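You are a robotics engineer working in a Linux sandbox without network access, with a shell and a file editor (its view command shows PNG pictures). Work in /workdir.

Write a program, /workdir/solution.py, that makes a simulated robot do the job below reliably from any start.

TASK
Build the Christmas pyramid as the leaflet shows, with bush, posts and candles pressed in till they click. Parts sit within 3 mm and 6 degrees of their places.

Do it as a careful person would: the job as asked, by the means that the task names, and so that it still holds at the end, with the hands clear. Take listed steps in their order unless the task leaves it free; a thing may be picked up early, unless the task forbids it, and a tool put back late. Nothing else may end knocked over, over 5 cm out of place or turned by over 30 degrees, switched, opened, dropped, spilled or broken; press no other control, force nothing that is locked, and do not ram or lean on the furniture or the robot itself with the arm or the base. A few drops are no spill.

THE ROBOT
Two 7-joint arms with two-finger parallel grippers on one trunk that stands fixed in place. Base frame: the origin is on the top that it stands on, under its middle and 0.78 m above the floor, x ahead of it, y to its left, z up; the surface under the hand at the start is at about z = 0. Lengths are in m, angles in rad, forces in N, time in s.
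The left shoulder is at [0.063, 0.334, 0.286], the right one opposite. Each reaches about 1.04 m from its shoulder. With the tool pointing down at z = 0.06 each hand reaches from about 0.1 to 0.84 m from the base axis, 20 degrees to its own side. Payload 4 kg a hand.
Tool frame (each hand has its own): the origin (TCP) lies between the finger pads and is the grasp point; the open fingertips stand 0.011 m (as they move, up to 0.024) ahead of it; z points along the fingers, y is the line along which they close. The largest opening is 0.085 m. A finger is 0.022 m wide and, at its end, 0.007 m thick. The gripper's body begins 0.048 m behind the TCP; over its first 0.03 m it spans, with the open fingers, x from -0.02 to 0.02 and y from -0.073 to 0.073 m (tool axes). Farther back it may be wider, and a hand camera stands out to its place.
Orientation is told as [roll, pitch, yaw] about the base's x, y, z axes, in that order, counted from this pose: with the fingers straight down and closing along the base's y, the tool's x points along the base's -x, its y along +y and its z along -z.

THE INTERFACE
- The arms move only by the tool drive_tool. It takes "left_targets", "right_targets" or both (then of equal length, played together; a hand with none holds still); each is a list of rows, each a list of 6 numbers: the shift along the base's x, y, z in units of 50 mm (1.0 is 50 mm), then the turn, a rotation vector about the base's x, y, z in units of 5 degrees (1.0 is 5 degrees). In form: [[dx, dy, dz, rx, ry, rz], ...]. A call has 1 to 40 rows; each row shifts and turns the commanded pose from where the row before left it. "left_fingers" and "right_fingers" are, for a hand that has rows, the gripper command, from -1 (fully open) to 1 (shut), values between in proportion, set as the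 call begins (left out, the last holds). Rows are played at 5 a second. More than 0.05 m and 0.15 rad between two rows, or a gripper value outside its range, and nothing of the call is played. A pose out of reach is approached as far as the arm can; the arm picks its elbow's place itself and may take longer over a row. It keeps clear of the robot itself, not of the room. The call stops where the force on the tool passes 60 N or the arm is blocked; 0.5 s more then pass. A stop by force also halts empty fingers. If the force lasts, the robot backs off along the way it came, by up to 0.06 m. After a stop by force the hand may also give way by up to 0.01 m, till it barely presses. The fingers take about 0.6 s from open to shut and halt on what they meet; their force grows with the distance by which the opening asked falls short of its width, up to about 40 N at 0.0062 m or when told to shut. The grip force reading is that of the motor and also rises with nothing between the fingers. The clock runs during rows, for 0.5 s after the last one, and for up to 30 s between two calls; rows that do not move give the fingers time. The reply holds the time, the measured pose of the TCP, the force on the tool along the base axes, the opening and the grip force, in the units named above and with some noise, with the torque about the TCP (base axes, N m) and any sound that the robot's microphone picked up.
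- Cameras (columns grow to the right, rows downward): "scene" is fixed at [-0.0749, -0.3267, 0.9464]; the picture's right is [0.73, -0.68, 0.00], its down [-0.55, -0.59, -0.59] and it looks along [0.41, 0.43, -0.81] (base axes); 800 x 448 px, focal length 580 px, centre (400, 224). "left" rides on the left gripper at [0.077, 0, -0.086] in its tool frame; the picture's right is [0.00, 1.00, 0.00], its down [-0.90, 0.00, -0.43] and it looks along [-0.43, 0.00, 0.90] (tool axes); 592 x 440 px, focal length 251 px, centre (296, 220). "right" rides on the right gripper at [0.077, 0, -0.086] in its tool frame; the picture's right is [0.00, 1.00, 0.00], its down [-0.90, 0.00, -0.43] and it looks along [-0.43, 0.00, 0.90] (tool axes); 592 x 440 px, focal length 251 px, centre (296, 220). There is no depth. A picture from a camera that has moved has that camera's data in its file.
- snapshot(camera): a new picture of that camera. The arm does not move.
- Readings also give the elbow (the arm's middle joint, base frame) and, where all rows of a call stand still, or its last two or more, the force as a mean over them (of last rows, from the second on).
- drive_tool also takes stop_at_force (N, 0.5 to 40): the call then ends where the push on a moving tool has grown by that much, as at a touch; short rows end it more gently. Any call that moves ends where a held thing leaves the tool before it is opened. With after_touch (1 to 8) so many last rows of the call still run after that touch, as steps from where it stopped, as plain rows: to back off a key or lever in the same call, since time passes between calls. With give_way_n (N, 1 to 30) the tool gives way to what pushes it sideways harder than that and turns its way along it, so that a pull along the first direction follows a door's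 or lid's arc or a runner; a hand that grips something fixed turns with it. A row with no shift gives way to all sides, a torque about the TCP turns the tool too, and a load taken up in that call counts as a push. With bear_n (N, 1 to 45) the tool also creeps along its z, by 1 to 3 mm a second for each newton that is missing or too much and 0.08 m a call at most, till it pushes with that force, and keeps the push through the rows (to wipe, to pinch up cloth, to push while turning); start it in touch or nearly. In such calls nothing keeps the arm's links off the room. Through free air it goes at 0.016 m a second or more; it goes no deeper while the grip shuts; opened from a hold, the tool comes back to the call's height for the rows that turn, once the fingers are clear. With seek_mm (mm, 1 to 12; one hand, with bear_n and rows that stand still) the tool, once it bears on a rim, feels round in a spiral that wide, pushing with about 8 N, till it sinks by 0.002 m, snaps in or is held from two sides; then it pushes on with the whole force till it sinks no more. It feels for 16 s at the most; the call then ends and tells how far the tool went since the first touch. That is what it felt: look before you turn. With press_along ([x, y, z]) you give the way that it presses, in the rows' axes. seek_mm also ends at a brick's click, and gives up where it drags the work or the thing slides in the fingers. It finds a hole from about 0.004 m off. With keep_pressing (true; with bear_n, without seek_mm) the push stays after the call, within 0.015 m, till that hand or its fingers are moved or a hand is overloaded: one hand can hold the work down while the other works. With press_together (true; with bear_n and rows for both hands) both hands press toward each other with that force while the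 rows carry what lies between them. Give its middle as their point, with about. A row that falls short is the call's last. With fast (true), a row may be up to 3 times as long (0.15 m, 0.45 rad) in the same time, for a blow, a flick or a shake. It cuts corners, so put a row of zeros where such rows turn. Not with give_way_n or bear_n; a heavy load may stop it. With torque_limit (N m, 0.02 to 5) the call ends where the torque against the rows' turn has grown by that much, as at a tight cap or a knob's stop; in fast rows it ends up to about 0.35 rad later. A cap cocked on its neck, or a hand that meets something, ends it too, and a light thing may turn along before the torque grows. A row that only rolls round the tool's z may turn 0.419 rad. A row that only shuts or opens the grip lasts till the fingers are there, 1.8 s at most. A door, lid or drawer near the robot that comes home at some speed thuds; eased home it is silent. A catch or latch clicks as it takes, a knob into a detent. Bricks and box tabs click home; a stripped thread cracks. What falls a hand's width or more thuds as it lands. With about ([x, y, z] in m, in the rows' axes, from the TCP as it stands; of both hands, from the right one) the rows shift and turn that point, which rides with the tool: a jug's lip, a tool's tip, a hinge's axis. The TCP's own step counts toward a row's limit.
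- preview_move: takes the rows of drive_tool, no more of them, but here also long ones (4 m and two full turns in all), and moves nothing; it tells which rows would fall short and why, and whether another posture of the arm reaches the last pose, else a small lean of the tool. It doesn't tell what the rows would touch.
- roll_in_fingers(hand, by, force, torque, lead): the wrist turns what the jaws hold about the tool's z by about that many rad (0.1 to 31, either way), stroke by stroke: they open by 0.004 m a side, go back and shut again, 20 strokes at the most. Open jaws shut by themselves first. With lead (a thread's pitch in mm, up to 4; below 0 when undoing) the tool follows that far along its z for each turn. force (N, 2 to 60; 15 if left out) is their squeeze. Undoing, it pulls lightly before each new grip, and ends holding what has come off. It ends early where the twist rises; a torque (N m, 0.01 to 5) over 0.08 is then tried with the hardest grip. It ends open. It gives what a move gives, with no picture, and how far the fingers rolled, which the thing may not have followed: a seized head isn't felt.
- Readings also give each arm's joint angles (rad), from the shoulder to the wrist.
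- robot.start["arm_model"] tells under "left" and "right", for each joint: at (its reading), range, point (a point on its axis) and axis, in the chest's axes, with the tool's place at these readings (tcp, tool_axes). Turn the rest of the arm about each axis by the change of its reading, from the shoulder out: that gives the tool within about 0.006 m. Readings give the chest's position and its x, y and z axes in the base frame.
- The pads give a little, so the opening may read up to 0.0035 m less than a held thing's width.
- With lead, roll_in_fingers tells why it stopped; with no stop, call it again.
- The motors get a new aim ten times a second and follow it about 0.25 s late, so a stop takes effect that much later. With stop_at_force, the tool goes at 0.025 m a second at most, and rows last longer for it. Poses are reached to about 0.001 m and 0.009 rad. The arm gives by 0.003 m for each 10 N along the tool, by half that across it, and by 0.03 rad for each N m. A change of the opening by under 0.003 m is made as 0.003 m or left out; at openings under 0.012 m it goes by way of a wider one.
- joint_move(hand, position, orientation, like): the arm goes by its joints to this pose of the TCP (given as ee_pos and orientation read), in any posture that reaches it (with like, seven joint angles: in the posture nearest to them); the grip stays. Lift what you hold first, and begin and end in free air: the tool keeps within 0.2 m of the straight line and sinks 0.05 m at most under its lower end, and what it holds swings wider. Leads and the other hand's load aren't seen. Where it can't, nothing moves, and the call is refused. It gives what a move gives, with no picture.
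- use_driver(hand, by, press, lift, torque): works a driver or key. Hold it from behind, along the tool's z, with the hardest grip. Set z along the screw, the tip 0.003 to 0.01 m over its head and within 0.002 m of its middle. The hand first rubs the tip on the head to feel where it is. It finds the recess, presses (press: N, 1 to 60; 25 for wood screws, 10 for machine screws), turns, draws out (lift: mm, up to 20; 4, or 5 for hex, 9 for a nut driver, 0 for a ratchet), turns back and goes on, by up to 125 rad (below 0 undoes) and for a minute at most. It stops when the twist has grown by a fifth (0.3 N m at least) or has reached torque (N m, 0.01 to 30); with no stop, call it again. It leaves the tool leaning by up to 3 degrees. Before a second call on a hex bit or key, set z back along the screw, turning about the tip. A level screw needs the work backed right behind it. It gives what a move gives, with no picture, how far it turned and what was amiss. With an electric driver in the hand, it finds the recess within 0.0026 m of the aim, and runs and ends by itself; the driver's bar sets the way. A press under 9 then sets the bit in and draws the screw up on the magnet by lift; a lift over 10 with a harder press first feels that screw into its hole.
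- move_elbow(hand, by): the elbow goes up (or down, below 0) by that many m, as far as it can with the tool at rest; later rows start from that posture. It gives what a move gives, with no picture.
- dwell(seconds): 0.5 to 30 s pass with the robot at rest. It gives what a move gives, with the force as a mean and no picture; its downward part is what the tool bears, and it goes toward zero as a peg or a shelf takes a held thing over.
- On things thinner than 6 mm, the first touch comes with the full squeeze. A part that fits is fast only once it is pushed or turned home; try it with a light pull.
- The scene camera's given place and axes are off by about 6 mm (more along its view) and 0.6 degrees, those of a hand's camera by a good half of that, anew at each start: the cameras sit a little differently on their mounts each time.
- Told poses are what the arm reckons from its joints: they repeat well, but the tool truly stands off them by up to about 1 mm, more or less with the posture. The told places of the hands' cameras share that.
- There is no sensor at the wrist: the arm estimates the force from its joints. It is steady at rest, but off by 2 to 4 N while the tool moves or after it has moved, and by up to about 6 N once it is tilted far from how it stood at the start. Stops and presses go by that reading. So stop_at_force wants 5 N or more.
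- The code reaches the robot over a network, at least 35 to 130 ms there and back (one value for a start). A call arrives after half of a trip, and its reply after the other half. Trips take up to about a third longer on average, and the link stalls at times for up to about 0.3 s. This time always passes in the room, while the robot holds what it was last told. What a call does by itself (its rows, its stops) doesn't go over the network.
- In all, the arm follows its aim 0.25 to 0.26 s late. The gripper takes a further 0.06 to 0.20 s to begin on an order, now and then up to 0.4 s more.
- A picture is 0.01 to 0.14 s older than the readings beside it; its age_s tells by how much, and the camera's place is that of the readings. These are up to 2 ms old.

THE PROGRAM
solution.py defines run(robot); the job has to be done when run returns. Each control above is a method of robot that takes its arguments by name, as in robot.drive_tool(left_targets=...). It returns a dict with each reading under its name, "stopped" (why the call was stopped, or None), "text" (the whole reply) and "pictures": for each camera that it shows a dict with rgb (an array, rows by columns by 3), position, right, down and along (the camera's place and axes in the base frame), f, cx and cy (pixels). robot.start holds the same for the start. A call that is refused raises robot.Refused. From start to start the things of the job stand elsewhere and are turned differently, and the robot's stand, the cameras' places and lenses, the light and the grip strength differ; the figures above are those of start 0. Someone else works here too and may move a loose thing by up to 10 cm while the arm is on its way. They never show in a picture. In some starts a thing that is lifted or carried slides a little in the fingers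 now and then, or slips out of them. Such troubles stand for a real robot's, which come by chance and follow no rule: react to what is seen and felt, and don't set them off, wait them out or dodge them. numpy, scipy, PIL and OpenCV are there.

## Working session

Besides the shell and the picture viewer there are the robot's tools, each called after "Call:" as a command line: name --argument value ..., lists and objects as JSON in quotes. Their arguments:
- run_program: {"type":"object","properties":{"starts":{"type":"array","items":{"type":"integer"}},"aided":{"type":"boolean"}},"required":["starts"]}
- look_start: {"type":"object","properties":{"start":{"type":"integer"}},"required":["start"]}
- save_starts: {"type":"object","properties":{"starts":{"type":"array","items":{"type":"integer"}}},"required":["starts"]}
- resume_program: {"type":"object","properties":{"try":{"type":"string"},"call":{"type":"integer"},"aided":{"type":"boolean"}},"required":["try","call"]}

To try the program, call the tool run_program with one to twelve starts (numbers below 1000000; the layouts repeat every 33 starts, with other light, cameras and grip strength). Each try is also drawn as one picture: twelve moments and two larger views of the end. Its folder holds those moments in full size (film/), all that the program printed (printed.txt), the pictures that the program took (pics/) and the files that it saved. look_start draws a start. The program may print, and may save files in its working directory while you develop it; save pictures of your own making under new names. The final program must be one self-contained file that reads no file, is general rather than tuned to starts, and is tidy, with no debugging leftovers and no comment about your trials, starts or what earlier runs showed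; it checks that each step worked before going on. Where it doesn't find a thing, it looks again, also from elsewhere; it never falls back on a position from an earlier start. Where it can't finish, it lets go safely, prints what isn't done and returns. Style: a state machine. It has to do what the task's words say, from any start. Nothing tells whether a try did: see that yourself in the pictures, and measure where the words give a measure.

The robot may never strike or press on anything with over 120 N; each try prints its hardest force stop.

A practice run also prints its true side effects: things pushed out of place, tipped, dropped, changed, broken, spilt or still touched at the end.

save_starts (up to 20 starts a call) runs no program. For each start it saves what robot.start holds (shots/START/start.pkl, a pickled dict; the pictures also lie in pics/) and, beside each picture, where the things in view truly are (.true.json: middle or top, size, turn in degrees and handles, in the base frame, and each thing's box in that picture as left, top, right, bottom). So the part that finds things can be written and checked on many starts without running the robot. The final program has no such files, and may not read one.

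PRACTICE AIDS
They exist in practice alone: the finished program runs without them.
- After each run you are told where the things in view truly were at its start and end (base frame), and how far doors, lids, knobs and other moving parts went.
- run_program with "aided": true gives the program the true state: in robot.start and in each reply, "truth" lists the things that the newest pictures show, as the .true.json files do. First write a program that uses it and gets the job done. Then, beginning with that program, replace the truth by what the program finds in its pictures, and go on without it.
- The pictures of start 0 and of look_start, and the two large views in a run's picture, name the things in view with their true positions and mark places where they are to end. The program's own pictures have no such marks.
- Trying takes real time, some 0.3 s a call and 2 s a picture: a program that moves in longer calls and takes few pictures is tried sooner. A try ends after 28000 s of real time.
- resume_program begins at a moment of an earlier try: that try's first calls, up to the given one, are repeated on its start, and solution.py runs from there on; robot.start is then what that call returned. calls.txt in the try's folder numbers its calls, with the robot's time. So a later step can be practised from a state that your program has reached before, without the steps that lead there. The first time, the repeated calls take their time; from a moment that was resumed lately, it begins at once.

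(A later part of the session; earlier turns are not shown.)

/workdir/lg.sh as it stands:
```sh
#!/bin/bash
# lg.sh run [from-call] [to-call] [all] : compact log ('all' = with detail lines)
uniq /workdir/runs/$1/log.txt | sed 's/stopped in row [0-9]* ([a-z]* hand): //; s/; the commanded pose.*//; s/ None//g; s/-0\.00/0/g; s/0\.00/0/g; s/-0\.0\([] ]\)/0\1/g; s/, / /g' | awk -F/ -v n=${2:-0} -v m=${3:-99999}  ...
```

Call:
run_program --starts '[39,65,44,49,52,59,62,41,46,60,57,34]'

```text
start 39: the program ran to its end; ended at 1302 s after 814 calls; force stops 0; side effects: none; picture: runs/022_start39/film.png
truly, at the start (base frame, m): pyramid foot middle [0.36, -0.08, 0.025], turned -90.0 degrees; steel spindle middle [0.47, -0.33, 0.097], turned -90.0 degrees; white turntable middle [0.518, -0.421, 0.021], turned 81.0 degrees; turned spruce middle [0.402, -0.232, 0.038], turned -90.0 degrees; turned spruce middle [0.402, -0.284, 0.038], turned -90.0 degrees; turned spruce middle [0.264, -0.527, 0.011], turned -151.0 degrees; cross beam middle [0.114, -0.1, 0.006], turned -93.0 degrees; red hub middle [0.455, 0.07, 0.027], turned -90.0 degrees; wooden vane middle [0.176, 0.394, 0.007], turned 76.0 degrees; wooden vane middle [0.253, 0.216, 0.022], turned -90.0 degrees; wooden vane middle [0.253, 0.15, 0.022], turned -90.0 degrees; wooden vane middle [0.309, 0.368, 0.007], turned 65.0 degrees; wooden vane middle [0.413, 0.216, 0.022], turned -90.0 degrees; wooden vane middle [0.413, 0.15, 0.022], turned -90.0 degrees; brass bush middle [0.287, 0.101, 0.021], turned 44.0 degrees; turned post middle [0.47, -0.21, 0.083], turned -90.0 degrees
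truly, at the end (base frame, m): pyramid foot middle [0.361, -0.079, 0.025], turned -90.0 degrees; steel spindle middle [0.361, -0.079, 0.12], turned -17.0 degrees; white turntable middle [0.36, -0.079, 0.071], turned 29.0 degrees; turned spruce middle [0.325, -0.079, 0.092], turned -76.0 degrees; turned spruce middle [0.378, -0.11, 0.092], turned -43.0 degrees; cross beam middle [0.361, -0.079, 0.167], turned -90.0 degrees; red hub middle [0.361, -0.079, 0.202], turned -91.0 degrees; wooden vane middle [0.395, -0.021, 0.2], turned -31.0 degrees; wooden vane middle [0.429, -0.08, 0.201], turned -91.0 degrees; wooden vane middle [0.394, -0.139, 0.201], turned -151.0 degrees; wooden vane middle [0.326, -0.138, 0.202], turned 149.0 degrees; wooden vane middle [0.293, -0.078, 0.202], turned 89.0 degrees; wooden vane middle [0.328, -0.02, 0.201], turned 29.0 degrees; turned post middle [0.361, -0.147, 0.103], turned 6.0 degrees; turned post middle [0.361, -0.011, 0.103], turned -82.0 degrees; pyramid candle middle [0.291, -0.025, 0.065], turned 16.0 degrees
the pyramid is built
cpu 164 real 1965

start 65: the program ran to its end; ended at 1219 s after 780 calls; force stops 0; side effects: none; picture: runs/022_start65/film.png
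truly, at the start (base frame, m): pyramid foot middle [0.36, -0.08, 0.025], turned -90.0 degrees; steel spindle middle [0.47, -0.33, 0.097], turned -90.0 degrees; white turntable middle [0.256, -0.441, 0.023], turned -5.0 degrees; turned spruce middle [0.402, -0.232, 0.038], turned -90.0 degrees; turned spruce middle [0.375, -0.279, 0.038], turned -37.0 degrees; turned spruce middle [0.552, -0.458, 0.011], turned 126.0 degrees; cross beam middle [0.109, -0.031, 0.006], turned 97.0 degrees; red hub middle [0.455, 0.07, 0.027], turned -90.0 degrees; wooden vane middle [0.416, 0.382, 0.007], turned -124.0 degrees; wooden vane middle [0.253, 0.216, 0.022], turned -90.0 degrees; wooden vane middle [0.253, 0.15, 0.022], turned -90.0 degrees; wooden vane middle [0.413, 0.282, 0.022], turned -90.0 degrees; wooden vane middle [0.413, 0.216, 0.022], turned -90.0 degrees; wooden vane middle [0.413, 0.15, 0.022], turned -90.0 degrees; brass bush middle [0.328, 0.102, 0.021], turned -117.0 degrees; turned post middle [0.47, -0.21, 0.083], turned -90.0 degrees
truly, at the end (base frame, m): pyramid foot middle [0.361, -0.079, 0.025], turned -90.0 degrees; white turntable middle [0.361, -0.08, 0.071], turned 27.0 degrees; turned spruce middle [0.325, -0.078, 0.092], turned -61.0 degrees; turned spruce middle [0.377, -0.111, 0.092], turned -69.0 degrees; cross beam middle [0.361, -0.08, 0.167], turned 90.0 degrees; red hub middle [0.361, -0.08, 0.202], turned -92.0 degrees; wooden vane middle [0.324, -0.137, 0.201], turned 148.0 degrees; wooden vane middle [0.329, -0.019, 0.201], turned 28.0 degrees; wooden vane middle [0.392, -0.14, 0.201], turned -152.0 degrees; wooden vane middle [0.293, -0.077, 0.201], turned 88.0 degrees; wooden vane middle [0.397, -0.022, 0.201], turned -32.0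 degrees; wooden vane middle [0.429, -0.083, 0.201], turned -92.0 degrees; turned post middle [0.361, -0.011, 0.103], turned -97.0 degrees; turned post middle [0.361, -0.147, 0.103], turned -73.0 degrees; pyramid candle middle [0.43, -0.025, 0.065], turned -88.0 degrees; pyramid candle middle [0.291, -0.134, 0.065], turned 3.0 degrees
the pyramid is built
cpu 148 real 1907

start 44: the program ran to its end; ended at 443 s after 203 calls; force stops 0; side effects: none; picture: runs/022_start44/film.png
truly, at the start (base frame, m): pyramid foot middle [0.36, -0.03, 0.025], turned -90.0 degrees; steel spindle middle [0.47, -0.28, 0.097], turned -90.0 degrees; white turntable middle [0.485, -0.388, 0.023], turned 5.0 degrees; turned spruce middle [0.38, -0.17, 0.038], turned 114.0 degrees; turned spruce middle [0.402, -0.234, 0.038], turned -90.0 degrees; turned spruce middle [0.196, -0.314, 0.038], turned 17.0 degrees; cross beam middle [0.147, -0.018, 0.013], turned -122.0 degrees; red hub middle [0.465, 0.134, 0.027], turned -4.0 degrees; wooden vane middle [0.212, 0.447, 0.007], turned 34.0 degrees; wooden vane middle [0.253, 0.266, 0.022], turned -90.0 degrees; wooden vane middle [0.253, 0.2, 0.022], turned -90.0 degrees; wooden vane middle [0.43, 0.387, 0.012], turned 170.0 degrees; wooden vane middle [0.413, 0.266, 0.022], turned -90.0 degrees; wooden vane middle [0.413, 0.2, 0.022], turned -90.0 degrees; brass bush middle [0.307, 0.144, 0.021], turned -134.0 degrees; turned post middle [0.47, -0.16, 0.083], turned -90.0 degrees
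truly, at the end (base frame, m): pyramid foot middle [0.279, 0.128, 0.033], turned -6.0 degrees; steel spindle middle [0.456, -0.249, 0.097], turned -93.0 degrees; white turntable middle [0.474, -0.363, 0.023], turned 5.0 degrees; turned spruce middle [0.372, -0.184, 0.02], turned -159.0 degrees; turned spruce middle [0.408, -0.245, 0.02], turned -170.0 degrees; turned spruce middle [0.185, -0.287, 0.038], turned 17.0 degrees; cross beam middle [0.14, 0.009, 0.015], turned -122.0 degrees; red hub middle [0.457, 0.159, 0.027], turned -4.0 degrees; wooden vane middle [0.212, 0.447, 0.007], turned 34.0 degrees; wooden vane middle [0.245, 0.293, 0.022], turned -90.0 degrees; wooden vane middle [0.244, 0.236, 0.021], turned -80.0 degrees; wooden vane middle [0.405, 0.292, 0.022], turned -90.0 degrees; wooden vane middle [0.404, 0.226, 0.022], turned -90.0 degrees; brass bush middle [0.279, 0.128, 0.048], turned -89.0 degrees; turned post middle [0.49, -0.205, 0.018], turned 37.0 degrees; turned post middle [0.456, -0.189, 0.083], turned -91.0 degrees
                                           ~~~~~~^^^^^^^^^^^^^^^^^^^^^^
  File "solution.py", line 773, in sketch
    picks = np.searchsorted(length, steps(40, 1) * length[-1])
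                                                   ~~~~~~^^^^
IndexError: index -1 is out of bounds for axis 0 with size 0

cpu 131 real 997

start 49: the program ran to its end; ended at 399 s after 248 calls; force stops 0; side effects: none; picture: runs/022_start49/film.png
truly, at the start (base frame, m): pyramid foot middle [0.36, 0.12, 0.025], turned -90.0 degrees; steel spindle middle [0.47, -0.13, 0.097], turned -90.0 degrees; white turntable middle [0.486, -0.229, 0.023], turned 3.0 degrees; turned spruce middle [0.402, -0.032, 0.038], turned -90.0 degrees; turned spruce middle [0.402, -0.084, 0.038], turned -90.0 degrees; turned spruce middle [0.242, -0.169, 0.038], turned 164.0 degrees; cross beam middle [0.163, 0.053, 0.015], turned -72.0 degrees; red hub middle [0.455, 0.27, 0.027], turned -90.0 degrees; wooden vane middle [0.253, 0.482, 0.022], turned -90.0 degrees; wooden vane middle [0.253, 0.416, 0.022], turned -90.0 degrees; wooden vane middle [0.253, 0.35, 0.022], turned -90.0 degrees; wooden vane middle [0.501, 0.517, 0.007], turned -141.0 degrees; wooden vane middle [0.262, 0.575, 0.007], turned 132.0 degrees; wooden vane middle [0.413, 0.35, 0.022], turned -90.0 degrees; brass bush middle [0.301, 0.287, 0.021], turned 39.0 degrees; turned post middle [0.47, -0.01, 0.083], turned -90.0 degrees
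truly, at the end (base frame, m): pyramid foot middle [0.36, 0.12, 0.025], turned -90.0 degrees; steel spindle middle [0.36, 0.12, 0.12], turned -44.0 degrees; white turntable middle [0.453, -0.235, 0.023], turned 3.0 degrees; turned spruce middle [0.402, -0.032, 0.038], turned -90.0 degrees; turned spruce middle [0.402, -0.084, 0.038], turned -90.0 degrees; turned spruce middle [0.242, -0.169, 0.038], turned 164.0 degrees; cross beam middle [0.163, 0.053, 0.015], turned -72.0 degrees; red hub middle [0.455, 0.27, 0.027], turned -90.0 degrees; wooden vane middle [0.253, 0.482, 0.022], turned -90.0 degrees; wooden vane middle [0.253, 0.416, 0.022], turned -90.0 degrees; wooden vane middle [0.253, 0.35, 0.022], turned -90.0 degrees; wooden vane middle [0.501, 0.517, 0.007], turned -141.0 degrees; wooden vane middle [0.262, 0.575, 0.007], turned 132.0 degrees; wooden vane middle [0.413, 0.35, 0.022], turned -90.0 degrees; brass bush middle [0.36, 0.12, 0.041], turned 60.0 degrees; turned post middle [0.47, -0.01, 0.083], turned -90.0 degrees
not done: turntable, spruce, spruce, spruce, post, post, beam, candle, candle, candle, candle, hub, vane, vane, vane, vane, vane, vane
cpu 148 real 923

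start 52: the program ran to its end; ended at 1221 s after 791 calls; force stops 0; side effects: none; picture: runs/022_start52/film.png
truly, at the start (base frame, m): pyramid foot middle [0.36, -0.08, 0.025], turned -90.0 degrees; steel spindle middle [0.47, -0.33, 0.097], turned -90.0 degrees; white turntable middle [0.503, -0.455, 0.023], turned -90.0 degrees; turned spruce middle [0.402, -0.232, 0.038], turned -90.0 degrees; turned spruce middle [0.402, -0.284, 0.038], turned -90.0 degrees; turned spruce middle [0.242, -0.402, 0.038], turned -25.0 degrees; cross beam middle [0.107, -0.08, 0.006], turned -82.0 degrees; red hub middle [0.424, 0.073, 0.027], turned 176.0 degrees; wooden vane middle [0.274, 0.374, 0.007], turned 131.0 degrees; wooden vane middle [0.253, 0.216, 0.022], turned -90.0 degrees; wooden vane middle [0.253, 0.15, 0.022], turned -90.0 degrees; wooden vane middle [0.507, 0.36, 0.008], turned -163.0 degrees; wooden vane middle [0.463, 0.231, 0.012], turned 92.0 degrees; wooden vane middle [0.413, 0.15, 0.022], turned -90.0 degrees; brass bush middle [0.345, 0.097, 0.021], turned -75.0 degrees; turned post middle [0.47, -0.21, 0.083], turned -90.0 degrees
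truly, at the end (base frame, m): pyramid foot middle [0.36, -0.079, 0.025], turned -90.0 degrees; white turntable middle [0.36, -0.079, 0.071], turned -90.0 degrees; turned spruce middle [0.325, -0.079, 0.092], turned -60.0 degrees; turned spruce middle [0.378, -0.11, 0.092], turned -76.0 degrees; turned spruce middle [0.378, -0.049, 0.092], turned 34.0 degrees; cross beam middle [0.361, -0.08, 0.167], turned -90.0 degrees; red hub middle [0.361, -0.079, 0.202], turned 149.0 degrees; wooden vane middle [0.327, -0.02, 0.201], turned 29.0 degrees; wooden vane middle [0.394, -0.139, 0.201], turned -151.0 degrees; wooden vane middle [0.326, -0.138, 0.202], turned 149.0 degrees; wooden vane middle [0.429, -0.08, 0.201], turned -91.0 degrees; wooden vane middle [0.293, -0.078, 0.201], turned 89.0 degrees; wooden vane middle [0.396, -0.021, 0.201], turned -31.0 degrees; turned post middle [0.36, -0.011, 0.103], turned -87.0 degrees; turned post middle [0.36, -0.147, 0.103], turned -71.0 degrees; pyramid candle middle [0.43, -0.025, 0.065], turned -84.0 degrees
the pyramid is built
cpu 154 real 1897

start 59: the program ran to its end; ended at 1268 s after 789 calls; force stops 0; side effects: none; picture: runs/022_start59/film.png
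truly, at the start (base frame, m): pyramid foot middle [0.36, 0.12, 0.025], turned -90.0 degrees; steel spindle middle [0.47, -0.13, 0.097], turned -90.0 degrees; white turntable middle [0.471, -0.224, 0.023], turned -171.0 degrees; turned spruce middle [0.402, -0.032, 0.038], turned -90.0 degrees; turned spruce middle [0.425, -0.083, 0.038], turned -158.0 degrees; turned spruce middle [0.224, -0.131, 0.038], turned 69.0 degrees; cross beam middle [0.158, 0.102, 0.015], turned 41.0 degrees; red hub middle [0.455, 0.27, 0.027], turned -90.0 degrees; wooden vane middle [0.241, 0.525, 0.011], turned -140.0 degrees; wooden vane middle [0.253, 0.416, 0.022], turned -90.0 degrees; wooden vane middle [0.253, 0.35, 0.022], turned -90.0 degrees; wooden vane middle [0.418, 0.573, 0.012], turned 111.0 degrees; wooden vane middle [0.413, 0.416, 0.022], turned -90.0 degrees; wooden vane middle [0.413, 0.35, 0.022], turned -90.0 degrees; brass bush middle [0.27, 0.275, 0.021], turned -90.0 degrees; turned post middle [0.47, -0.01, 0.083], turned -90.0 degrees
truly, at the end (base frame, m): pyramid foot middle [0.36, 0.121, 0.025], turned -90.0 degrees; white turntable middle [0.36, 0.12, 0.071], turned 28.0 degrees; turned spruce middle [0.377, 0.089, 0.092], turned 21.0 degrees; turned spruce middle [0.324, 0.122, 0.092], turned 142.0 degrees; cross beam middle [0.36, 0.12, 0.167], turned 90.0 degrees; red hub middle [0.36, 0.12, 0.202], turned 150.0 degrees; wooden vane middle [0.326, 0.179, 0.201], turned 30.0 degrees; wooden vane middle [0.292, 0.12, 0.201], turned 90.0 degrees; wooden vane middle [0.326, 0.062, 0.201], turned 150.0 degrees; wooden vane middle [0.394, 0.179, 0.201], turned -30.0 degrees; wooden vane middle [0.428, 0.121, 0.201], turned -90.0 degrees; wooden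 vane middle [0.395, 0.062, 0.201], turned -150.0 degrees; turned post middle [0.36, 0.053, 0.103], turned -50.0 degrees; turned post middle [0.36, 0.189, 0.103], turned -21.0 degrees; pyramid candle middle [0.291, 0.066, 0.065], turned -41.0 degrees; pyramid candle middle [0.291, 0.175, 0.065], turned 8.0 degrees
the pyramid is built
cpu 149 real 1960

start 62: the program ran to its end; ended at 377 s after 251 calls; force stops 0; side effects: none; picture: runs/022_start62/film.png
truly, at the start (base frame, m): pyramid foot middle [0.36, 0.12, 0.025], turned -90.0 degrees; steel spindle middle [0.47, -0.13, 0.097], turned -90.0 degrees; white turntable middle [0.442, -0.223, 0.023], turned -90.0 degrees; turned spruce middle [0.402, -0.032, 0.038], turned -90.0 degrees; turned spruce middle [0.402, -0.084, 0.038], turned -90.0 degrees; turned spruce middle [0.257, -0.106, 0.038], turned 155.0 degrees; cross beam middle [0.074, 0.139, 0.006], turned -85.0 degrees; red hub middle [0.424, 0.338, 0.027], turned 31.0 degrees; wooden vane middle [0.253, 0.482, 0.022], turned -90.0 degrees; wooden vane middle [0.253, 0.416, 0.022], turned -90.0 degrees; wooden vane middle [0.253, 0.35, 0.022], turned -90.0 degrees; wooden vane middle [0.428, 0.551, 0.007], turned -98.0 degrees; wooden vane middle [0.524, 0.442, 0.012], turned 78.0 degrees; wooden vane middle [0.214, 0.572, 0.007], turned 110.0 degrees; brass bush middle [0.332, 0.329, 0.021], turned -34.0 degrees; turned post middle [0.47, -0.01, 0.083], turned -90.0 degrees
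truly, at the end (base frame, m): pyramid foot middle [0.36, 0.12, 0.025], turned -90.0 degrees; white turntable middle [0.425, -0.198, 0.023], turned -90.0 degrees; turned spruce middle [0.402, -0.084, 0.038], turned -90.0 degrees; turned spruce middle [0.257, -0.106, 0.038], turned 155.0 degrees; cross beam middle [0.074, 0.139, 0.006], turned -85.0 degrees; red hub middle [0.424, 0.338, 0.027], turned 31.0 degrees; wooden vane middle [0.253, 0.482, 0.022], turned -90.0 degrees; wooden vane middle [0.253, 0.416, 0.022], turned -90.0 degrees; wooden vane middle [0.253, 0.35, 0.022], turned -90.0 degrees; wooden vane middle [0.428, 0.551, 0.007], turned -98.0 degrees; wooden vane middle [0.524, 0.442, 0.012], turned 78.0 degrees; wooden vane middle [0.214, 0.572, 0.007], turned 110.0 degrees; pyramid candle middle [0.335, -0.045, 0.045], turned -90.0 degrees; pyramid candle middle [0.335, -0.11, 0.045], turned -90.0 degrees; pyramid candle middle [0.335, -0.175, 0.045], turned -90.0 degrees; pyramid candle middle [0.335, -0.24, 0.045], turned -90.0 degrees
not done: turntable, spruce, spruce, spruce, post, post, beam, candle, candle, candle, candle, hub, vane, vane, vane, vane, vane, vane
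cpu 115 real 833

start 41: the program ran to its end; ended at 1232 s after 788 calls; force stops 0; side effects: none; picture: runs/022_start41/film.png
truly, at the start (base frame, m): pyramid foot middle [0.36, 0.12, 0.025], turned -90.0 degrees; steel spindle middle [0.47, -0.13, 0.097], turned -90.0 degrees; white turntable middle [0.206, -0.156, 0.023], turned 85.0 degrees; turned spruce middle [0.402, -0.032, 0.038], turned -90.0 degrees; turned spruce middle [0.402, -0.084, 0.038], turned -90.0 degrees; turned spruce middle [0.528, -0.208, 0.029], turned -104.0 degrees; cross beam middle [0.072, 0.145, 0.006], turned -58.0 degrees; red hub middle [0.455, 0.27, 0.027], turned -90.0 degrees; wooden vane middle [0.253, 0.482, 0.022], turned -90.0 degrees; wooden vane middle [0.253, 0.416, 0.022], turned -90.0 degrees; wooden vane middle [0.253, 0.35, 0.022], turned -90.0 degrees; wooden vane middle [0.413, 0.482, 0.022], turned -90.0 degrees; wooden vane middle [0.417, 0.592, 0.007], turned 47.0 degrees; wooden vane middle [0.491, 0.393, 0.012], turned 59.0 degrees; brass bush middle [0.263, 0.301, 0.021], turned 17.0 degrees; turned post middle [0.47, -0.01, 0.083], turned -90.0 degrees
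truly, at the end (base frame, m): pyramid foot middle [0.36, 0.12, 0.025], turned -90.0 degrees; steel spindle middle [0.36, 0.12, 0.12], turned -76.0 degrees; white turntable middle [0.36, 0.12, 0.071], turned -88.0 degrees; turned spruce middle [0.324, 0.119, 0.092], turned -89.0 degrees; turned spruce middle [0.377, 0.152, 0.092], turned -140.0 degrees; cross beam middle [0.361, 0.12, 0.167], turned -90.0 degrees; red hub middle [0.36, 0.12, 0.202], turned -90.0 degrees; wooden vane middle [0.326, 0.062, 0.201], turned 150.0 degrees; wooden vane middle [0.327, 0.179, 0.201], turned 30.0 degrees; wooden vane middle [0.394, 0.062, 0.201], turned -150.0 degrees; wooden vane middle [0.395, 0.179, 0.201], turned -30.0 degrees; wooden vane middle [0.292, 0.121, 0.201], turned 90.0 degrees; wooden vane middle [0.428, 0.12, 0.201], turned -90.0 degrees; turned post middle [0.36, 0.188, 0.103], turned -16.0 degrees; turned post middle [0.36, 0.052, 0.103], turned -79.0 degrees; pyramid candle middle [0.43, 0.066, 0.065], turned -109.0 degrees
the pyramid is built
cpu 144 real 1911

start 46: the program ran to its end; ended at 394 s after 287 calls; force stops 0; side effects: none; picture: runs/022_start46/film.png
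truly, at the start (base frame, m): pyramid foot middle [0.36, 0.12, 0.025], turned -90.0 degrees; steel spindle middle [0.47, -0.13, 0.097], turned -90.0 degrees; white turntable middle [0.442, -0.223, 0.023], turned -90.0 degrees; turned spruce middle [0.402, -0.032, 0.038], turned -90.0 degrees; turned spruce middle [0.402, -0.084, 0.038], turned -90.0 degrees; turned spruce middle [0.185, -0.138, 0.038], turned -142.0 degrees; cross beam middle [0.19, 0.22, 0.015], turned -90.0 degrees; red hub middle [0.455, 0.27, 0.027], turned -90.0 degrees; wooden vane middle [0.172, 0.578, 0.007], turned 82.0 degrees; wooden vane middle [0.253, 0.416, 0.022], turned -90.0 degrees; wooden vane middle [0.253, 0.35, 0.022], turned -90.0 degrees; wooden vane middle [0.314, 0.567, 0.007], turned 107.0 degrees; wooden vane middle [0.413, 0.416, 0.022], turned -90.0 degrees; wooden vane middle [0.502, 0.576, 0.007], turned 74.0 degrees; brass bush middle [0.314, 0.277, 0.021], turned 93.0 degrees; turned post middle [0.47, -0.01, 0.083], turned -90.0 degrees
truly, at the end (base frame, m): pyramid foot middle [0.36, 0.12, 0.025], turned -90.0 degrees; steel spindle middle [0.36, 0.12, 0.12], turned -28.0 degrees; white turntable middle [0.443, -0.222, 0.023], turned -90.0 degrees; turned spruce middle [0.402, -0.032, 0.038], turned -90.0 degrees; turned spruce middle [0.402, -0.084, 0.038], turned -90.0 degrees; turned spruce middle [0.185, -0.138, 0.038], turned -142.0 degrees; cross beam middle [0.19, 0.22, 0.015], turned -90.0 degrees; red hub middle [0.455, 0.27, 0.027], turned -90.0 degrees; wooden vane middle [0.172, 0.578, 0.007], turned 82.0 degrees; wooden vane middle [0.253, 0.416, 0.022], turned -90.0 degrees; wooden vane middle [0.253, 0.35, 0.022], turned -90.0 degrees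; wooden vane middle [0.314, 0.567, 0.007], turned 107.0 degrees; wooden vane middle [0.413, 0.416, 0.022], turned -90.0 degrees; wooden vane middle [0.502, 0.576, 0.007], turned 74.0 degrees; brass bush middle [0.36, 0.12, 0.041], turned 112.0 degrees; turned post middle [0.47, -0.01, 0.083], turned -90.0 degrees
not done: turntable, spruce, spruce, spruce, post, post, beam, candle, candle, candle, candle, hub, vane, vane, vane, vane, vane, vane
cpu 105 real 847

start 60: the program ran to its end; ended at 1292 s after 790 calls; force stops 0; side effects: none; picture: runs/022_start60/film.png
truly, at the start (base frame, m): pyramid foot middle [0.36, -0.08, 0.025], turned -90.0 degrees; steel spindle middle [0.47, -0.33, 0.097], turned -90.0 degrees; white turntable middle [0.23, -0.416, 0.023], turned -124.0 degrees; turned spruce middle [0.396, 0.073, 0.038], turned -72.0 degrees; turned spruce middle [0.402, -0.284, 0.038], turned -90.0 degrees; turned spruce middle [0.439, -0.372, 0.038], turned -50.0 degrees; cross beam middle [0.142, -0.024, 0.013], turned 115.0 degrees; red hub middle [0.455, 0.07, 0.027], turned -90.0 degrees; wooden vane middle [0.229, 0.357, 0.011], turned 139.0 degrees; wooden vane middle [0.253, 0.216, 0.022], turned -90.0 degrees; wooden vane middle [0.253, 0.15, 0.022], turned -90.0 degrees; wooden vane middle [0.359, 0.369, 0.012], turned 68.0 degrees; wooden vane middle [0.413, 0.216, 0.022], turned -90.0 degrees; wooden vane middle [0.413, 0.15, 0.022], turned -90.0 degrees; brass bush middle [0.348, 0.102, 0.021], turned -118.0 degrees; turned post middle [0.47, -0.21, 0.083], turned -90.0 degrees
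truly, at the end (base frame, m): pyramid foot middle [0.36, -0.079, 0.025], turned -90.0 degrees; white turntable middle [0.36, -0.08, 0.071], turned -91.0 degrees; turned spruce middle [0.377, -0.111, 0.092], turned -98.0 degrees; turned spruce middle [0.324, -0.079, 0.092], turned 24.0 degrees; cross beam middle [0.36, -0.08, 0.167], turned 90.0 degrees; red hub middle [0.36, -0.08, 0.202], turned -90.0 degrees; wooden vane middle [0.394, -0.139, 0.2], turned -150.0 degrees; wooden vane middle [0.326, -0.139, 0.201], turned 150.0 degrees; wooden vane middle [0.394, -0.021, 0.202], turned -30.0 degrees; wooden vane middle [0.327, -0.021, 0.202], turned 30.0 degrees; wooden vane middle [0.428, -0.08, 0.201], turned -90.0 degrees; wooden vane middle [0.292, -0.08, 0.201], turned 90.0 degrees; turned post middle [0.36, -0.011, 0.103], turned -59.0 degrees; turned post middle [0.36, -0.147, 0.103], turned -116.0 degrees; pyramid candle middle [0.43, -0.025, 0.065], turned -53.0 degrees; pyramid candle middle [0.291, -0.025, 0.065], turned -17.0 degrees
the pyramid is built
cpu 157 real 1921

start 57: the program ran to its end; ended at 1126 s after 743 calls; force stops 0; side effects: none; picture: runs/022_start57/film.png
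truly, at the start (base frame, m): pyramid foot middle [0.36, -0.08, 0.025], turned -90.0 degrees; steel spindle middle [0.47, -0.33, 0.097], turned -90.0 degrees; white turntable middle [0.423, -0.403, 0.023], turned -90.0 degrees; turned spruce middle [0.402, -0.232, 0.038], turned -90.0 degrees; turned spruce middle [0.402, -0.284, 0.038], turned -90.0 degrees; turned spruce middle [0.273, -0.376, 0.038], turned -149.0 degrees; cross beam middle [0.147, -0.162, 0.013], turned -119.0 degrees; red hub middle [0.446, 0.111, 0.027], turned 25.0 degrees; wooden vane middle [0.327, 0.313, 0.011], turned 177.0 degrees; wooden vane middle [0.253, 0.15, 0.022], turned -90.0 degrees; wooden vane middle [0.413, 0.282, 0.022], turned -90.0 degrees; wooden vane middle [0.413, 0.216, 0.022], turned -90.0 degrees; wooden vane middle [0.268, 0.313, 0.011], turned 174.0 degrees; brass bush middle [0.335, 0.079, 0.021], turned 86.0 degrees; turned post middle [0.47, -0.21, 0.083], turned -90.0 degrees; turned post middle [0.47, -0.27, 0.083], turned -90.0 degrees
truly, at the end (base frame, m): pyramid foot middle [0.36, -0.08, 0.025], turned -90.0 degrees; steel spindle middle [0.36, -0.08, 0.12], turned -61.0 degrees; white turntable middle [0.36, -0.08, 0.071], turned 29.0 degrees; turned spruce middle [0.324, -0.079, 0.092], turned -61.0 degrees; turned spruce middle [0.378, -0.111, 0.092], turned -76.0 degrees; turned spruce middle [0.379, -0.049, 0.092], turned -99.0 degrees; cross beam middle [0.36, -0.08, 0.167], turned 90.0 degrees; red hub middle [0.36, -0.08, 0.202], turned -29.0 degrees; wooden vane middle [0.395, -0.138, 0.201], turned -149.0 degrees; wooden vane middle [0.292, -0.08, 0.201], turned 91.0 degrees; wooden vane middle [0.327, -0.139, 0.2], turned 151.0 degrees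; wooden vane middle [0.393, -0.021, 0.202], turned -29.0 degrees; wooden vane middle [0.428, -0.079, 0.202], turned -89.0 degrees; wooden vane middle [0.325, -0.021, 0.201], turned 31.0 degrees; turned post middle [0.36, -0.012, 0.103], turned -30.0 degrees; turned post middle [0.36, -0.148, 0.103], turned -75.0 degrees
the pyramid is built
cpu 140 real 1741

start 34: the program ran to its end; ended at 1207 s after 757 calls; force stops 0; side effects: none; picture: runs/022_start34/film.png
truly, at the start (base frame, m): pyramid foot middle [0.36, -0.08, 0.025], turned -90.0 degrees; steel spindle middle [0.47, -0.33, 0.097], turned -90.0 degrees; white turntable middle [0.522, -0.431, 0.021], turned -4.0 degrees; turned spruce middle [0.419, -0.238, 0.038], turned 151.0 degrees; turned spruce middle [0.378, -0.295, 0.038], turned -173.0 degrees; turned spruce middle [0.416, -0.429, 0.038], turned 26.0 degrees; cross beam middle [0.163, -0.026, 0.015], turned 57.0 degrees; red hub middle [0.399, 0.08, 0.027], turned 90.0 degrees; wooden vane middle [0.36, 0.366, 0.007], turned -76.0 degrees; wooden vane middle [0.253, 0.216, 0.022], turned -90.0 degrees; wooden vane middle [0.253, 0.15, 0.022], turned -90.0 degrees; wooden vane middle [0.413, 0.282, 0.022], turned -90.0 degrees; wooden vane middle [0.413, 0.216, 0.022], turned -90.0 degrees; wooden vane middle [0.227, 0.389, 0.007], turned -36.0 degrees; brass bush middle [0.346, 0.076, 0.021], turned 177.0 degrees; turned post middle [0.47, -0.21, 0.083], turned -90.0 degrees
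truly, at the end (base frame, m): pyramid foot middle [0.36, -0.08, 0.025], turned -90.0 degrees; white turntable middle [0.36, -0.079, 0.071], turned 32.0 degrees; turned spruce middle [0.324, -0.081, 0.092], turned 167.0 degrees; turned spruce middle [0.38, -0.11, 0.092], turned 113.0 degrees; cross beam middle [0.36, -0.08, 0.167], turned 90.0 degrees; red hub middle [0.36, -0.08, 0.202], turned 89.0 degrees; wooden vane middle [0.395, -0.021, 0.202], turned -31.0 degrees; wooden vane middle [0.393, -0.139, 0.201], turned -151.0 degrees; wooden vane middle [0.326, -0.138, 0.2], turned 149.0 degrees; wooden vane middle [0.428, -0.08, 0.202], turned -91.0 degrees; wooden vane middle [0.327, -0.02, 0.201], turned 29.0 degrees; wooden vane middle [0.292, -0.079, 0.2], turned 89.0 degrees; turned post middle [0.36, -0.012, 0.103], turned -33.0 degrees; turned post middle [0.36, -0.148, 0.103], turned -71.0 degrees; pyramid candle middle [0.43, -0.025, 0.065], turned -65.0 degrees; pyramid candle middle [0.291, -0.025, 0.065], turned -2.0 degrees
the pyramid is built
cpu 135 real 1855
```

```bash
cd /workdir; for s in 49 62 46; do echo == $s; W=150 ./lg.sh 022_start$s 100 999 | grep -v 'seat?' | cut -c1-150 | head -22; done
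```

```text
== 49
127/255 FITTED spindle 0  askew 0
127/255 PLAN turntable right seat 0 cost 2.98 2.18 grasp (17 0 32 0 58 0) take (471 -221 41 0 58 153) 36 put (345 121 88 0 58 -180) 36
130/264 detour 0.02 (420 -200 380 0 0 180)
140/289 detour 0.02 (420 -200 380 0 0 180)
140/289 detour 0.02 (360 -480 380 0 0 180)
140/289 detour 0.02 (420 -200 380 0 0 -106)
140/289 detour 0.02 (360 -480 380 0 0 -106)
140/289 detour 0.02 (420 -200 380 0 0 106)
140/289 detour 0.02 (360 -480 380 0 0 106)
140/289 detour 0.01 (420 -200 380 0 0 180)
141/291 REFUSED joint_move was refused: it found no way there; nothing moved
141/291 detour 0.01 (360 -480 380 0 0 180)
141/291 detour 0.01 (420 -200 380 0 0 -106)
141/291 REFUSED joint_move was refused: it found no way there; nothing moved
141/291 detour 0.01 (360 -480 380 0 0 -106)
141/291 detour 0.01 (420 -200 380 0 0 106)
141/291 REFUSED joint_move was refused: it found no way there; nothing moved
141/291 skipped view the right hand has no clear way
141/291 detour 0.02 (420 -200 380 0 0 180)
141/291 detour 0.02 (360 -480 380 0 0 180)
141/291 detour 0.02 (420 -200 380 0 0 -106)
141/291 detour 0.02 (360 -480 380 0 0 -106)
== 62
118/221 FITTED spindle 0  askew 0
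118/221 PLAN turntable left seat 0 cost 1.80 1.25 grasp (8 13 34 0 50 60) take (435 -209 42 0 50 120) 36 put (352 106 90 0 50 -120) 36
131/247 detour 0.02 (420 200 380 0 0 180)
131/247 detour 0.02 (360 480 380 0 0 180)
131/247 detour 0.02 (420 200 380 0 0 106)
131/247 detour 0.02 (360 480 380 0 0 106)
131/247 detour 0.02 (420 200 380 0 0 -106)
131/247 detour 0.02 (360 480 380 0 0 -106)
131/247 detour 0.01 (420 200 380 0 0 180)
131/247 detour 0.01 (360 480 380 0 0 180)
131/247 detour 0.01 (420 200 380 0 0 106)
131/247 detour 0.01 (360 480 380 0 0 106)
131/247 detour 0.01 (420 200 380 0 0 -106)
131/247 detour 0.01 (360 480 380 0 0 -106)
131/247 skipped view the left hand has no clear way
132/254 REFUSED joint_move was refused: it found no way there; nothing moved
132/254 detour 0.02 (420 200 380 0 0 180)
132/254 REFUSED joint_move was refused: it found no way there; nothing moved
132/254 detour 0.02 (360 480 380 0 0 180)
132/254 REFUSED joint_move was refused: it found no way there; nothing moved
132/254 skipped view the left hand has no clear way
132/254 REFUSED joint_move was refused: it found no way there; nothing moved
== 46
100/218   top press True [-0.1 -0.2 -4.9]
101/219 PLAN spindle left seat 0 cost 0.10 0.01 grasp (0 0 129 0 0 0) take (471 -131 138 0 0 119) 24 put (361 122 159 0 0 -180) 24
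129/259 FITTED spindle 0  askew 0
129/259 PLAN turntable left seat 0 cost 1.81 1.26 grasp (8 13 34 0 50 60) take (434 -210 42 0 50 120) 36 put (354 109 89 0 50 -120) 36
142/285 detour 0.02 (420 200 380 0 0 180)
142/285 detour 0.02 (360 480 380 0 0 180)
142/285 detour 0.02 (420 200 380 0 0 106)
142/285 detour 0.02 (360 480 380 0 0 106)
142/285 detour 0.02 (420 200 380 0 0 -106)
142/285 detour 0.02 (360 480 380 0 0 -106)
142/285 detour 0.01 (420 200 380 0 0 180)
142/285 detour 0.01 (360 480 380 0 0 180)
142/285 detour 0.01 (420 200 380 0 0 106)
142/285 detour 0.01 (360 480 380 0 0 106)
142/285 detour 0.01 (420 200 380 0 0 -106)
142/285 detour 0.01 (360 480 380 0 0 -106)
142/285 skipped view the left hand has no clear way
143/292 REFUSED joint_move was refused: it found no way there; nothing moved
143/292 detour 0.02 (420 200 380 0 0 180)
143/292 REFUSED joint_move was refused: it found no way there; nothing moved
143/292 detour 0.02 (360 480 380 0 0 180)
143/292 REFUSED joint_move was refused: it found no way there; nothing moved
```

```bash
cd /workdir; W=170 ./lg.sh 022_start44 50 130 all | grep -v -- '-- ' | head -60
```

```text
52/96 calibrated right 7 [-0.7 -2.7 -5.9 0.1 -0.6 -0.2] [360.9 -29.4 8.8 0.1 -0.1 -0.1] [0.02 0.03 0] 0.71
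52/96 ~foot 0.73 2890.84 [360.7 -29.2 8.8 0.2 -0.1 0]
52/96 found turntable (0.75 0.19) ((486 -388 8 0 0 35))
52/96 found hub (0.66 0.26) ((466 135 9 0 0 26))
52/96 found beam (0.73 0.35) ((148 -17 7 5 4 -122))
52/96 found post (0.63 0.59 0.30) ((471 -160 9 0 0 2) (471 -220 9 0 0 -14))
52/96 found spindle (0.69 0.32) ((471 -280 8 0 0 0))
52/96 found candle (0.82 0.78 0.78 0.74 0.24) ((336 -194 8 0 0 9) (336 -259 9 0 0 -12) (336 -324 8 0 0 -3) (336 -389 8 0 0 -7))
52/96 found spruce (0.62 0.59 0.59) ((197 -313 9 0 0 0) (403 -233 8 0 0 0) (381 -169 9 0 0 0))
52/96 ~flip? vane 4 -117.50 -56.92
52/96 ~flip? vane 4 -180.83 -115.62
52/96 ~flip? vane 4 -181.21 -115.15
52/96 ~flip? vane 4 -117.13 -56.10
52/96 ~flip? vane 4 -183.61 -117.70
52/96 ~flip? vane 4 -117.25 -56.92
52/96 ~flip? vane 4 92.11 76.00
52/96 ~flip? vane 3 97.31 25.09
52/96 ~flip? vane 4 111.56 107.04
52/96 ~flip? vane 4 90.21 90.83
52/96 ~flip? vane 3 -80.41 -37.88
52/96 ~flip? vane 4 187.93 179.33
52/96 ~flip? vane 4 63.87 60.33
52/96 ~flip? vane 4 -32.33 -21.56
52/96 ~flip? vane 4 -182.14 -117.70
52/96 found vane (0.83 0.82 0.82 0.80 0.78 0.73 0.36) ((206 200 10 -1 3 0) (365 266 10 -2 3 0) (365 200 10 -1 3 0) (205 265 9 -3 3 0) (243 408 2 -33 10 118) (383 396 4 -8
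52/96 ~flip? bush 4 -19.94 0.26
52/96 ~flip? bush 4 -20.11 0.41
52/96 ~flip? bush 4 -6.40 -2.63
52/96 found bush (0.84 0.23) ((308 146 9 2 1 -7))
52/96 found vane holder (0.82 0.74 0.69 0.30 0.30 0.28 0.25) 
52/96 ~cost 1.80 0.05 1.75
52/96 PLAN bush right seat 0 cost 0.05 1.75 grasp (0 0 35 0 0 0) take (308 144 44 1 2 -37) 36 put (361 -29 64 0 0 -45) 36
55/130 ~flip? bush 1 -10.08 0
55/130 ~close 0.93 65.64 moved [-0.45 -0.18 2.95 0.21 0.89 -0.22] 
57/132 ~flip? bush 2 -16.50 -0.16
57/132 ~close 0.76 165.77 moved [0.46 -0.48 -1.08 -1.41 -2.20 -0.49] 
60/137 ~grasped 19.60 of 19.80 [0.26 -0.61 -0.38 0.14 0.24 0.11] [-0.60 -0.90 1.10]
64/142 ~foot 0.79 448.29 [360.8 -29.2 8.3 0.1 -0.1 -0.1]
66/144 ~foot 0.75 1007.84 [360.7 -29.3 8.0 0.1 -0.1 -0.1]
67/148 ~onlooker (361 137 139 65 0 169)
68/148 ~register 0.74 492.61 [-0.35 0.33 0.71 -0.01 0 0]
68/148 ~grip 0.75 91.85 [1.20 0.53 -0.62 -0.03 -2.21 0] slid 0.75 [1.28 0.57 -0.67 0.04 -2.39 -0.01] was  now 
69/150 ~  miss [-0.87 0.11 0]
70/151 ~  miss [0.63 -0.69 0]
71/152 ~  miss [0.43 0.31 0]
73/154 ~    sink 4.50 lag -0.20 [-0.30 -0.40 0.40]
74/155 ~    sink 9.00 lag 0.50 [-0.70 0.10 1.30]
75/156 ~    sink 12.34 lag 3.53 [-1.7 -1.0 7.3]
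76/157 ~  in 12.34 hop [0 0] left 3.83 off [0.20 0.21 2.33]
77/158 ~    sink 4.50 lag 4.10 [-2.0 -2.0 10.1]
78/159 ~    sink 9.00 lag 6.90 [-3.4 -2.4 16.3]
79/160 ~    sink 13.50 lag 10.10 [-4.7 -3.4 23.5]
80/161 ~    sink 18.00 lag 14.30 [-6.7 -4.1 31.8]
81/162   pressed False [0.29 0.51 -1.07]
82/163 ~  ! drive_tool snap
85/165 ~register 0.74 490.82 [0.04 0.43 0.70 -0.01 0 0]
85/165 ~seat? bush 0 True 0.84 125.82 [0.30 0.03 0.19 -1.26 0.08 0] 
85/165 FITTED bush 0  askew 0
85/165 ~cost 0.98 0.49 0.49
90/177 ~    sink 4.50 lag 0.50 [0.60 0.20 0.40]
```

```bash
cd /workdir; W=170 ./lg.sh 022_start44 85 203 all | grep -vE -- '-- |flip\?' | head -50; sed -n 78,100p runs/022_start44/calls.txt | tr '\n' ';'; ls runs/022_start44/film
```

```text
85/165 ~register 0.74 490.82 [0.04 0.43 0.70 -0.01 0 0]
85/165 ~seat? bush 0 True 0.84 125.82 [0.30 0.03 0.19 -1.26 0.08 0] 
85/165 FITTED bush 0  askew 0
85/165 ~cost 0.98 0.49 0.49
90/177 ~    sink 4.50 lag 0.50 [0.60 0.20 0.40]
91/178 ~    sink 9.00 lag 4.50 [-0.3 -0.5 7.3]
92/179 ~    sink 13.50 lag 9.00 [-2.6 -3.3 17.6]
93/180 ~    sink 18.00 lag 13.40 [-3.0 -5.2 27.9]
94/181 ~    sink 22.50 lag 17.90 [-4.6 -7.1 36.5]
95/182 ~    sink 27.00 lag 22.40 [-6.5 -9.4 47.3]
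96/183   top press False [-0.3 0.0 -4.9]
97/185 ~said press: the bush did not click
97/185 FAILED PRESS the bush did not click
97/185 ~cost 2.89 0.95 1.05
97/185 PLAN bush right seat 0 cost 0.95 1.05 grasp (4 0 40 0 12 0) take (363 -32 68 -1 11 -60) 36 put (363 -33 68 0 12 -60) 36
100/194 ~close 0.92 61.27 moved [0.2 0.4 3.4 -1.0 1.7 0.0] 
102/196 ~close 0.83 124.43 moved [-0.17 0.60 0.09 0.56 0.97 -0.16] 
105/201 ~grasped 20 of 19.80 [-0.01 0.66 0.59 -0.27 -0.08 -0.07] [-2.00 -1.30 2.40]
108/205 skipped view the right hand ended 12 mm and 2 degrees short
110/207 foot 0.06 496.31 [360.1 -30.2 8.0 0.1 -0.1 -0.1]
116/228 foot 0.05 1874.16 [359.9 -29.3 8.0 0.1 -0.1 -0.2]
119/233 foot 0.06 2346.55 [360.2 -28.8 8.0 0.1 -0.1 -0.3]
119/233 ~said align: the foot is not seen
119/233 FAILED ALIGN the foot is not seen
119/233 REPLAN 0 1.19 (363 -33 67 0 12 -60)
123/238 foot 0.05 981.80 [360.9 -28.3 7.9 0.1 -0.1 0.0]
129/259 foot 0.05 2358.53 [360.9 -28.2 8.1 0.1 -0.1 0.3]
132/264 foot 0.06 2827.21 [360.6 -28.2 7.8 0.1 -0.1 -0.3]
132/264 ~said align: the foot is not seen
132/264 FAILED ALIGN the foot is not seen
132/264 REPLAN 0 1.22 (364 -32 67 0 12 -30)
136/270 foot 0.04 1071.91 [360.0 -29.4 8.0 0.1 -0.1 -0.1]
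142/292 foot 0.05 2448.31 [360.0 -28.4 7.9 0.1 -0.1 0.4]
145/298 foot 0.05 3018.90 [360.0 -28.5 7.8 0.1 -0.1 0.2]
145/298 ~said align: the foot is not seen
145/298 FAILED ALIGN the foot is not seen
145/298 REPLAN 0 1.22 (365 -29 67 0 12 0)
149/304 foot 0.04 954.67 [361.0 -30.5 7.9 0.1 -0.1 -0.6]
155/327 foot 0.05 2334.19 [361.0 -29.7 7.8 0.1 -0.1 0.1]
158/335 foot 0.05 2778.78 [360.9 -29.9 7.8 0.1 -0.1 -0.1]
158/335 ~said align: the foot is not seen
158/335 FAILED ALIGN the foot is not seen
158/335 REPLAN 0.58 (249 116 48 0 12 15)
160/339 ~said set_down: the right hand ended 9 mm and 1 degrees short
160/339 FAILED SET_DOWN the right hand ended 9 mm and 1 degrees short
160/339 REPLAN 0.58 (249 114 48 0 12 -15)
162/343   ! drive_tool the force on the tool changed by as much as was asked
163/344 ~said set_down: the right hand ended 12 mm and 0 degrees short
163/344 FAILED SET_DOWN the right hand ended 12 mm and 0 degrees short
163/344 REPLAN 0.60 (248 112 48 0 12 -45)
78 159.3 s drive_tool;79 160.3 s drive_tool;80 161.3 s drive_tool;81 162.5 s drive_tool;82 163.9 s drive_tool;83 165.7 s drive_tool;84 165.8 s snapshot;85 166.0 s snapshot;86 170.8 s joint_move;87 171.8 s drive_tool;88 173.5 s drive_tool;89 176.2 s drive_tool;90 177.3 s drive_tool;91 178.3 s drive_tool;92 179.3 s drive_tool;93 180.3 s drive_tool;94 181.3 s drive_tool;95 182.3 s drive_tool;96 183.7 s drive_tool;97 185.1 s drive_tool;98 192.8 s drive_tool;99 194.8 s joint_move;100 194.9 s snapshot;00_0s.png
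01_18s.png
02_43s.png
03_61s.png
04_89s.png
05_136s.png
06_171s.png
07_205s.png
08_263s.png
09_318s.png
10_398s.png
11_443s.png
```

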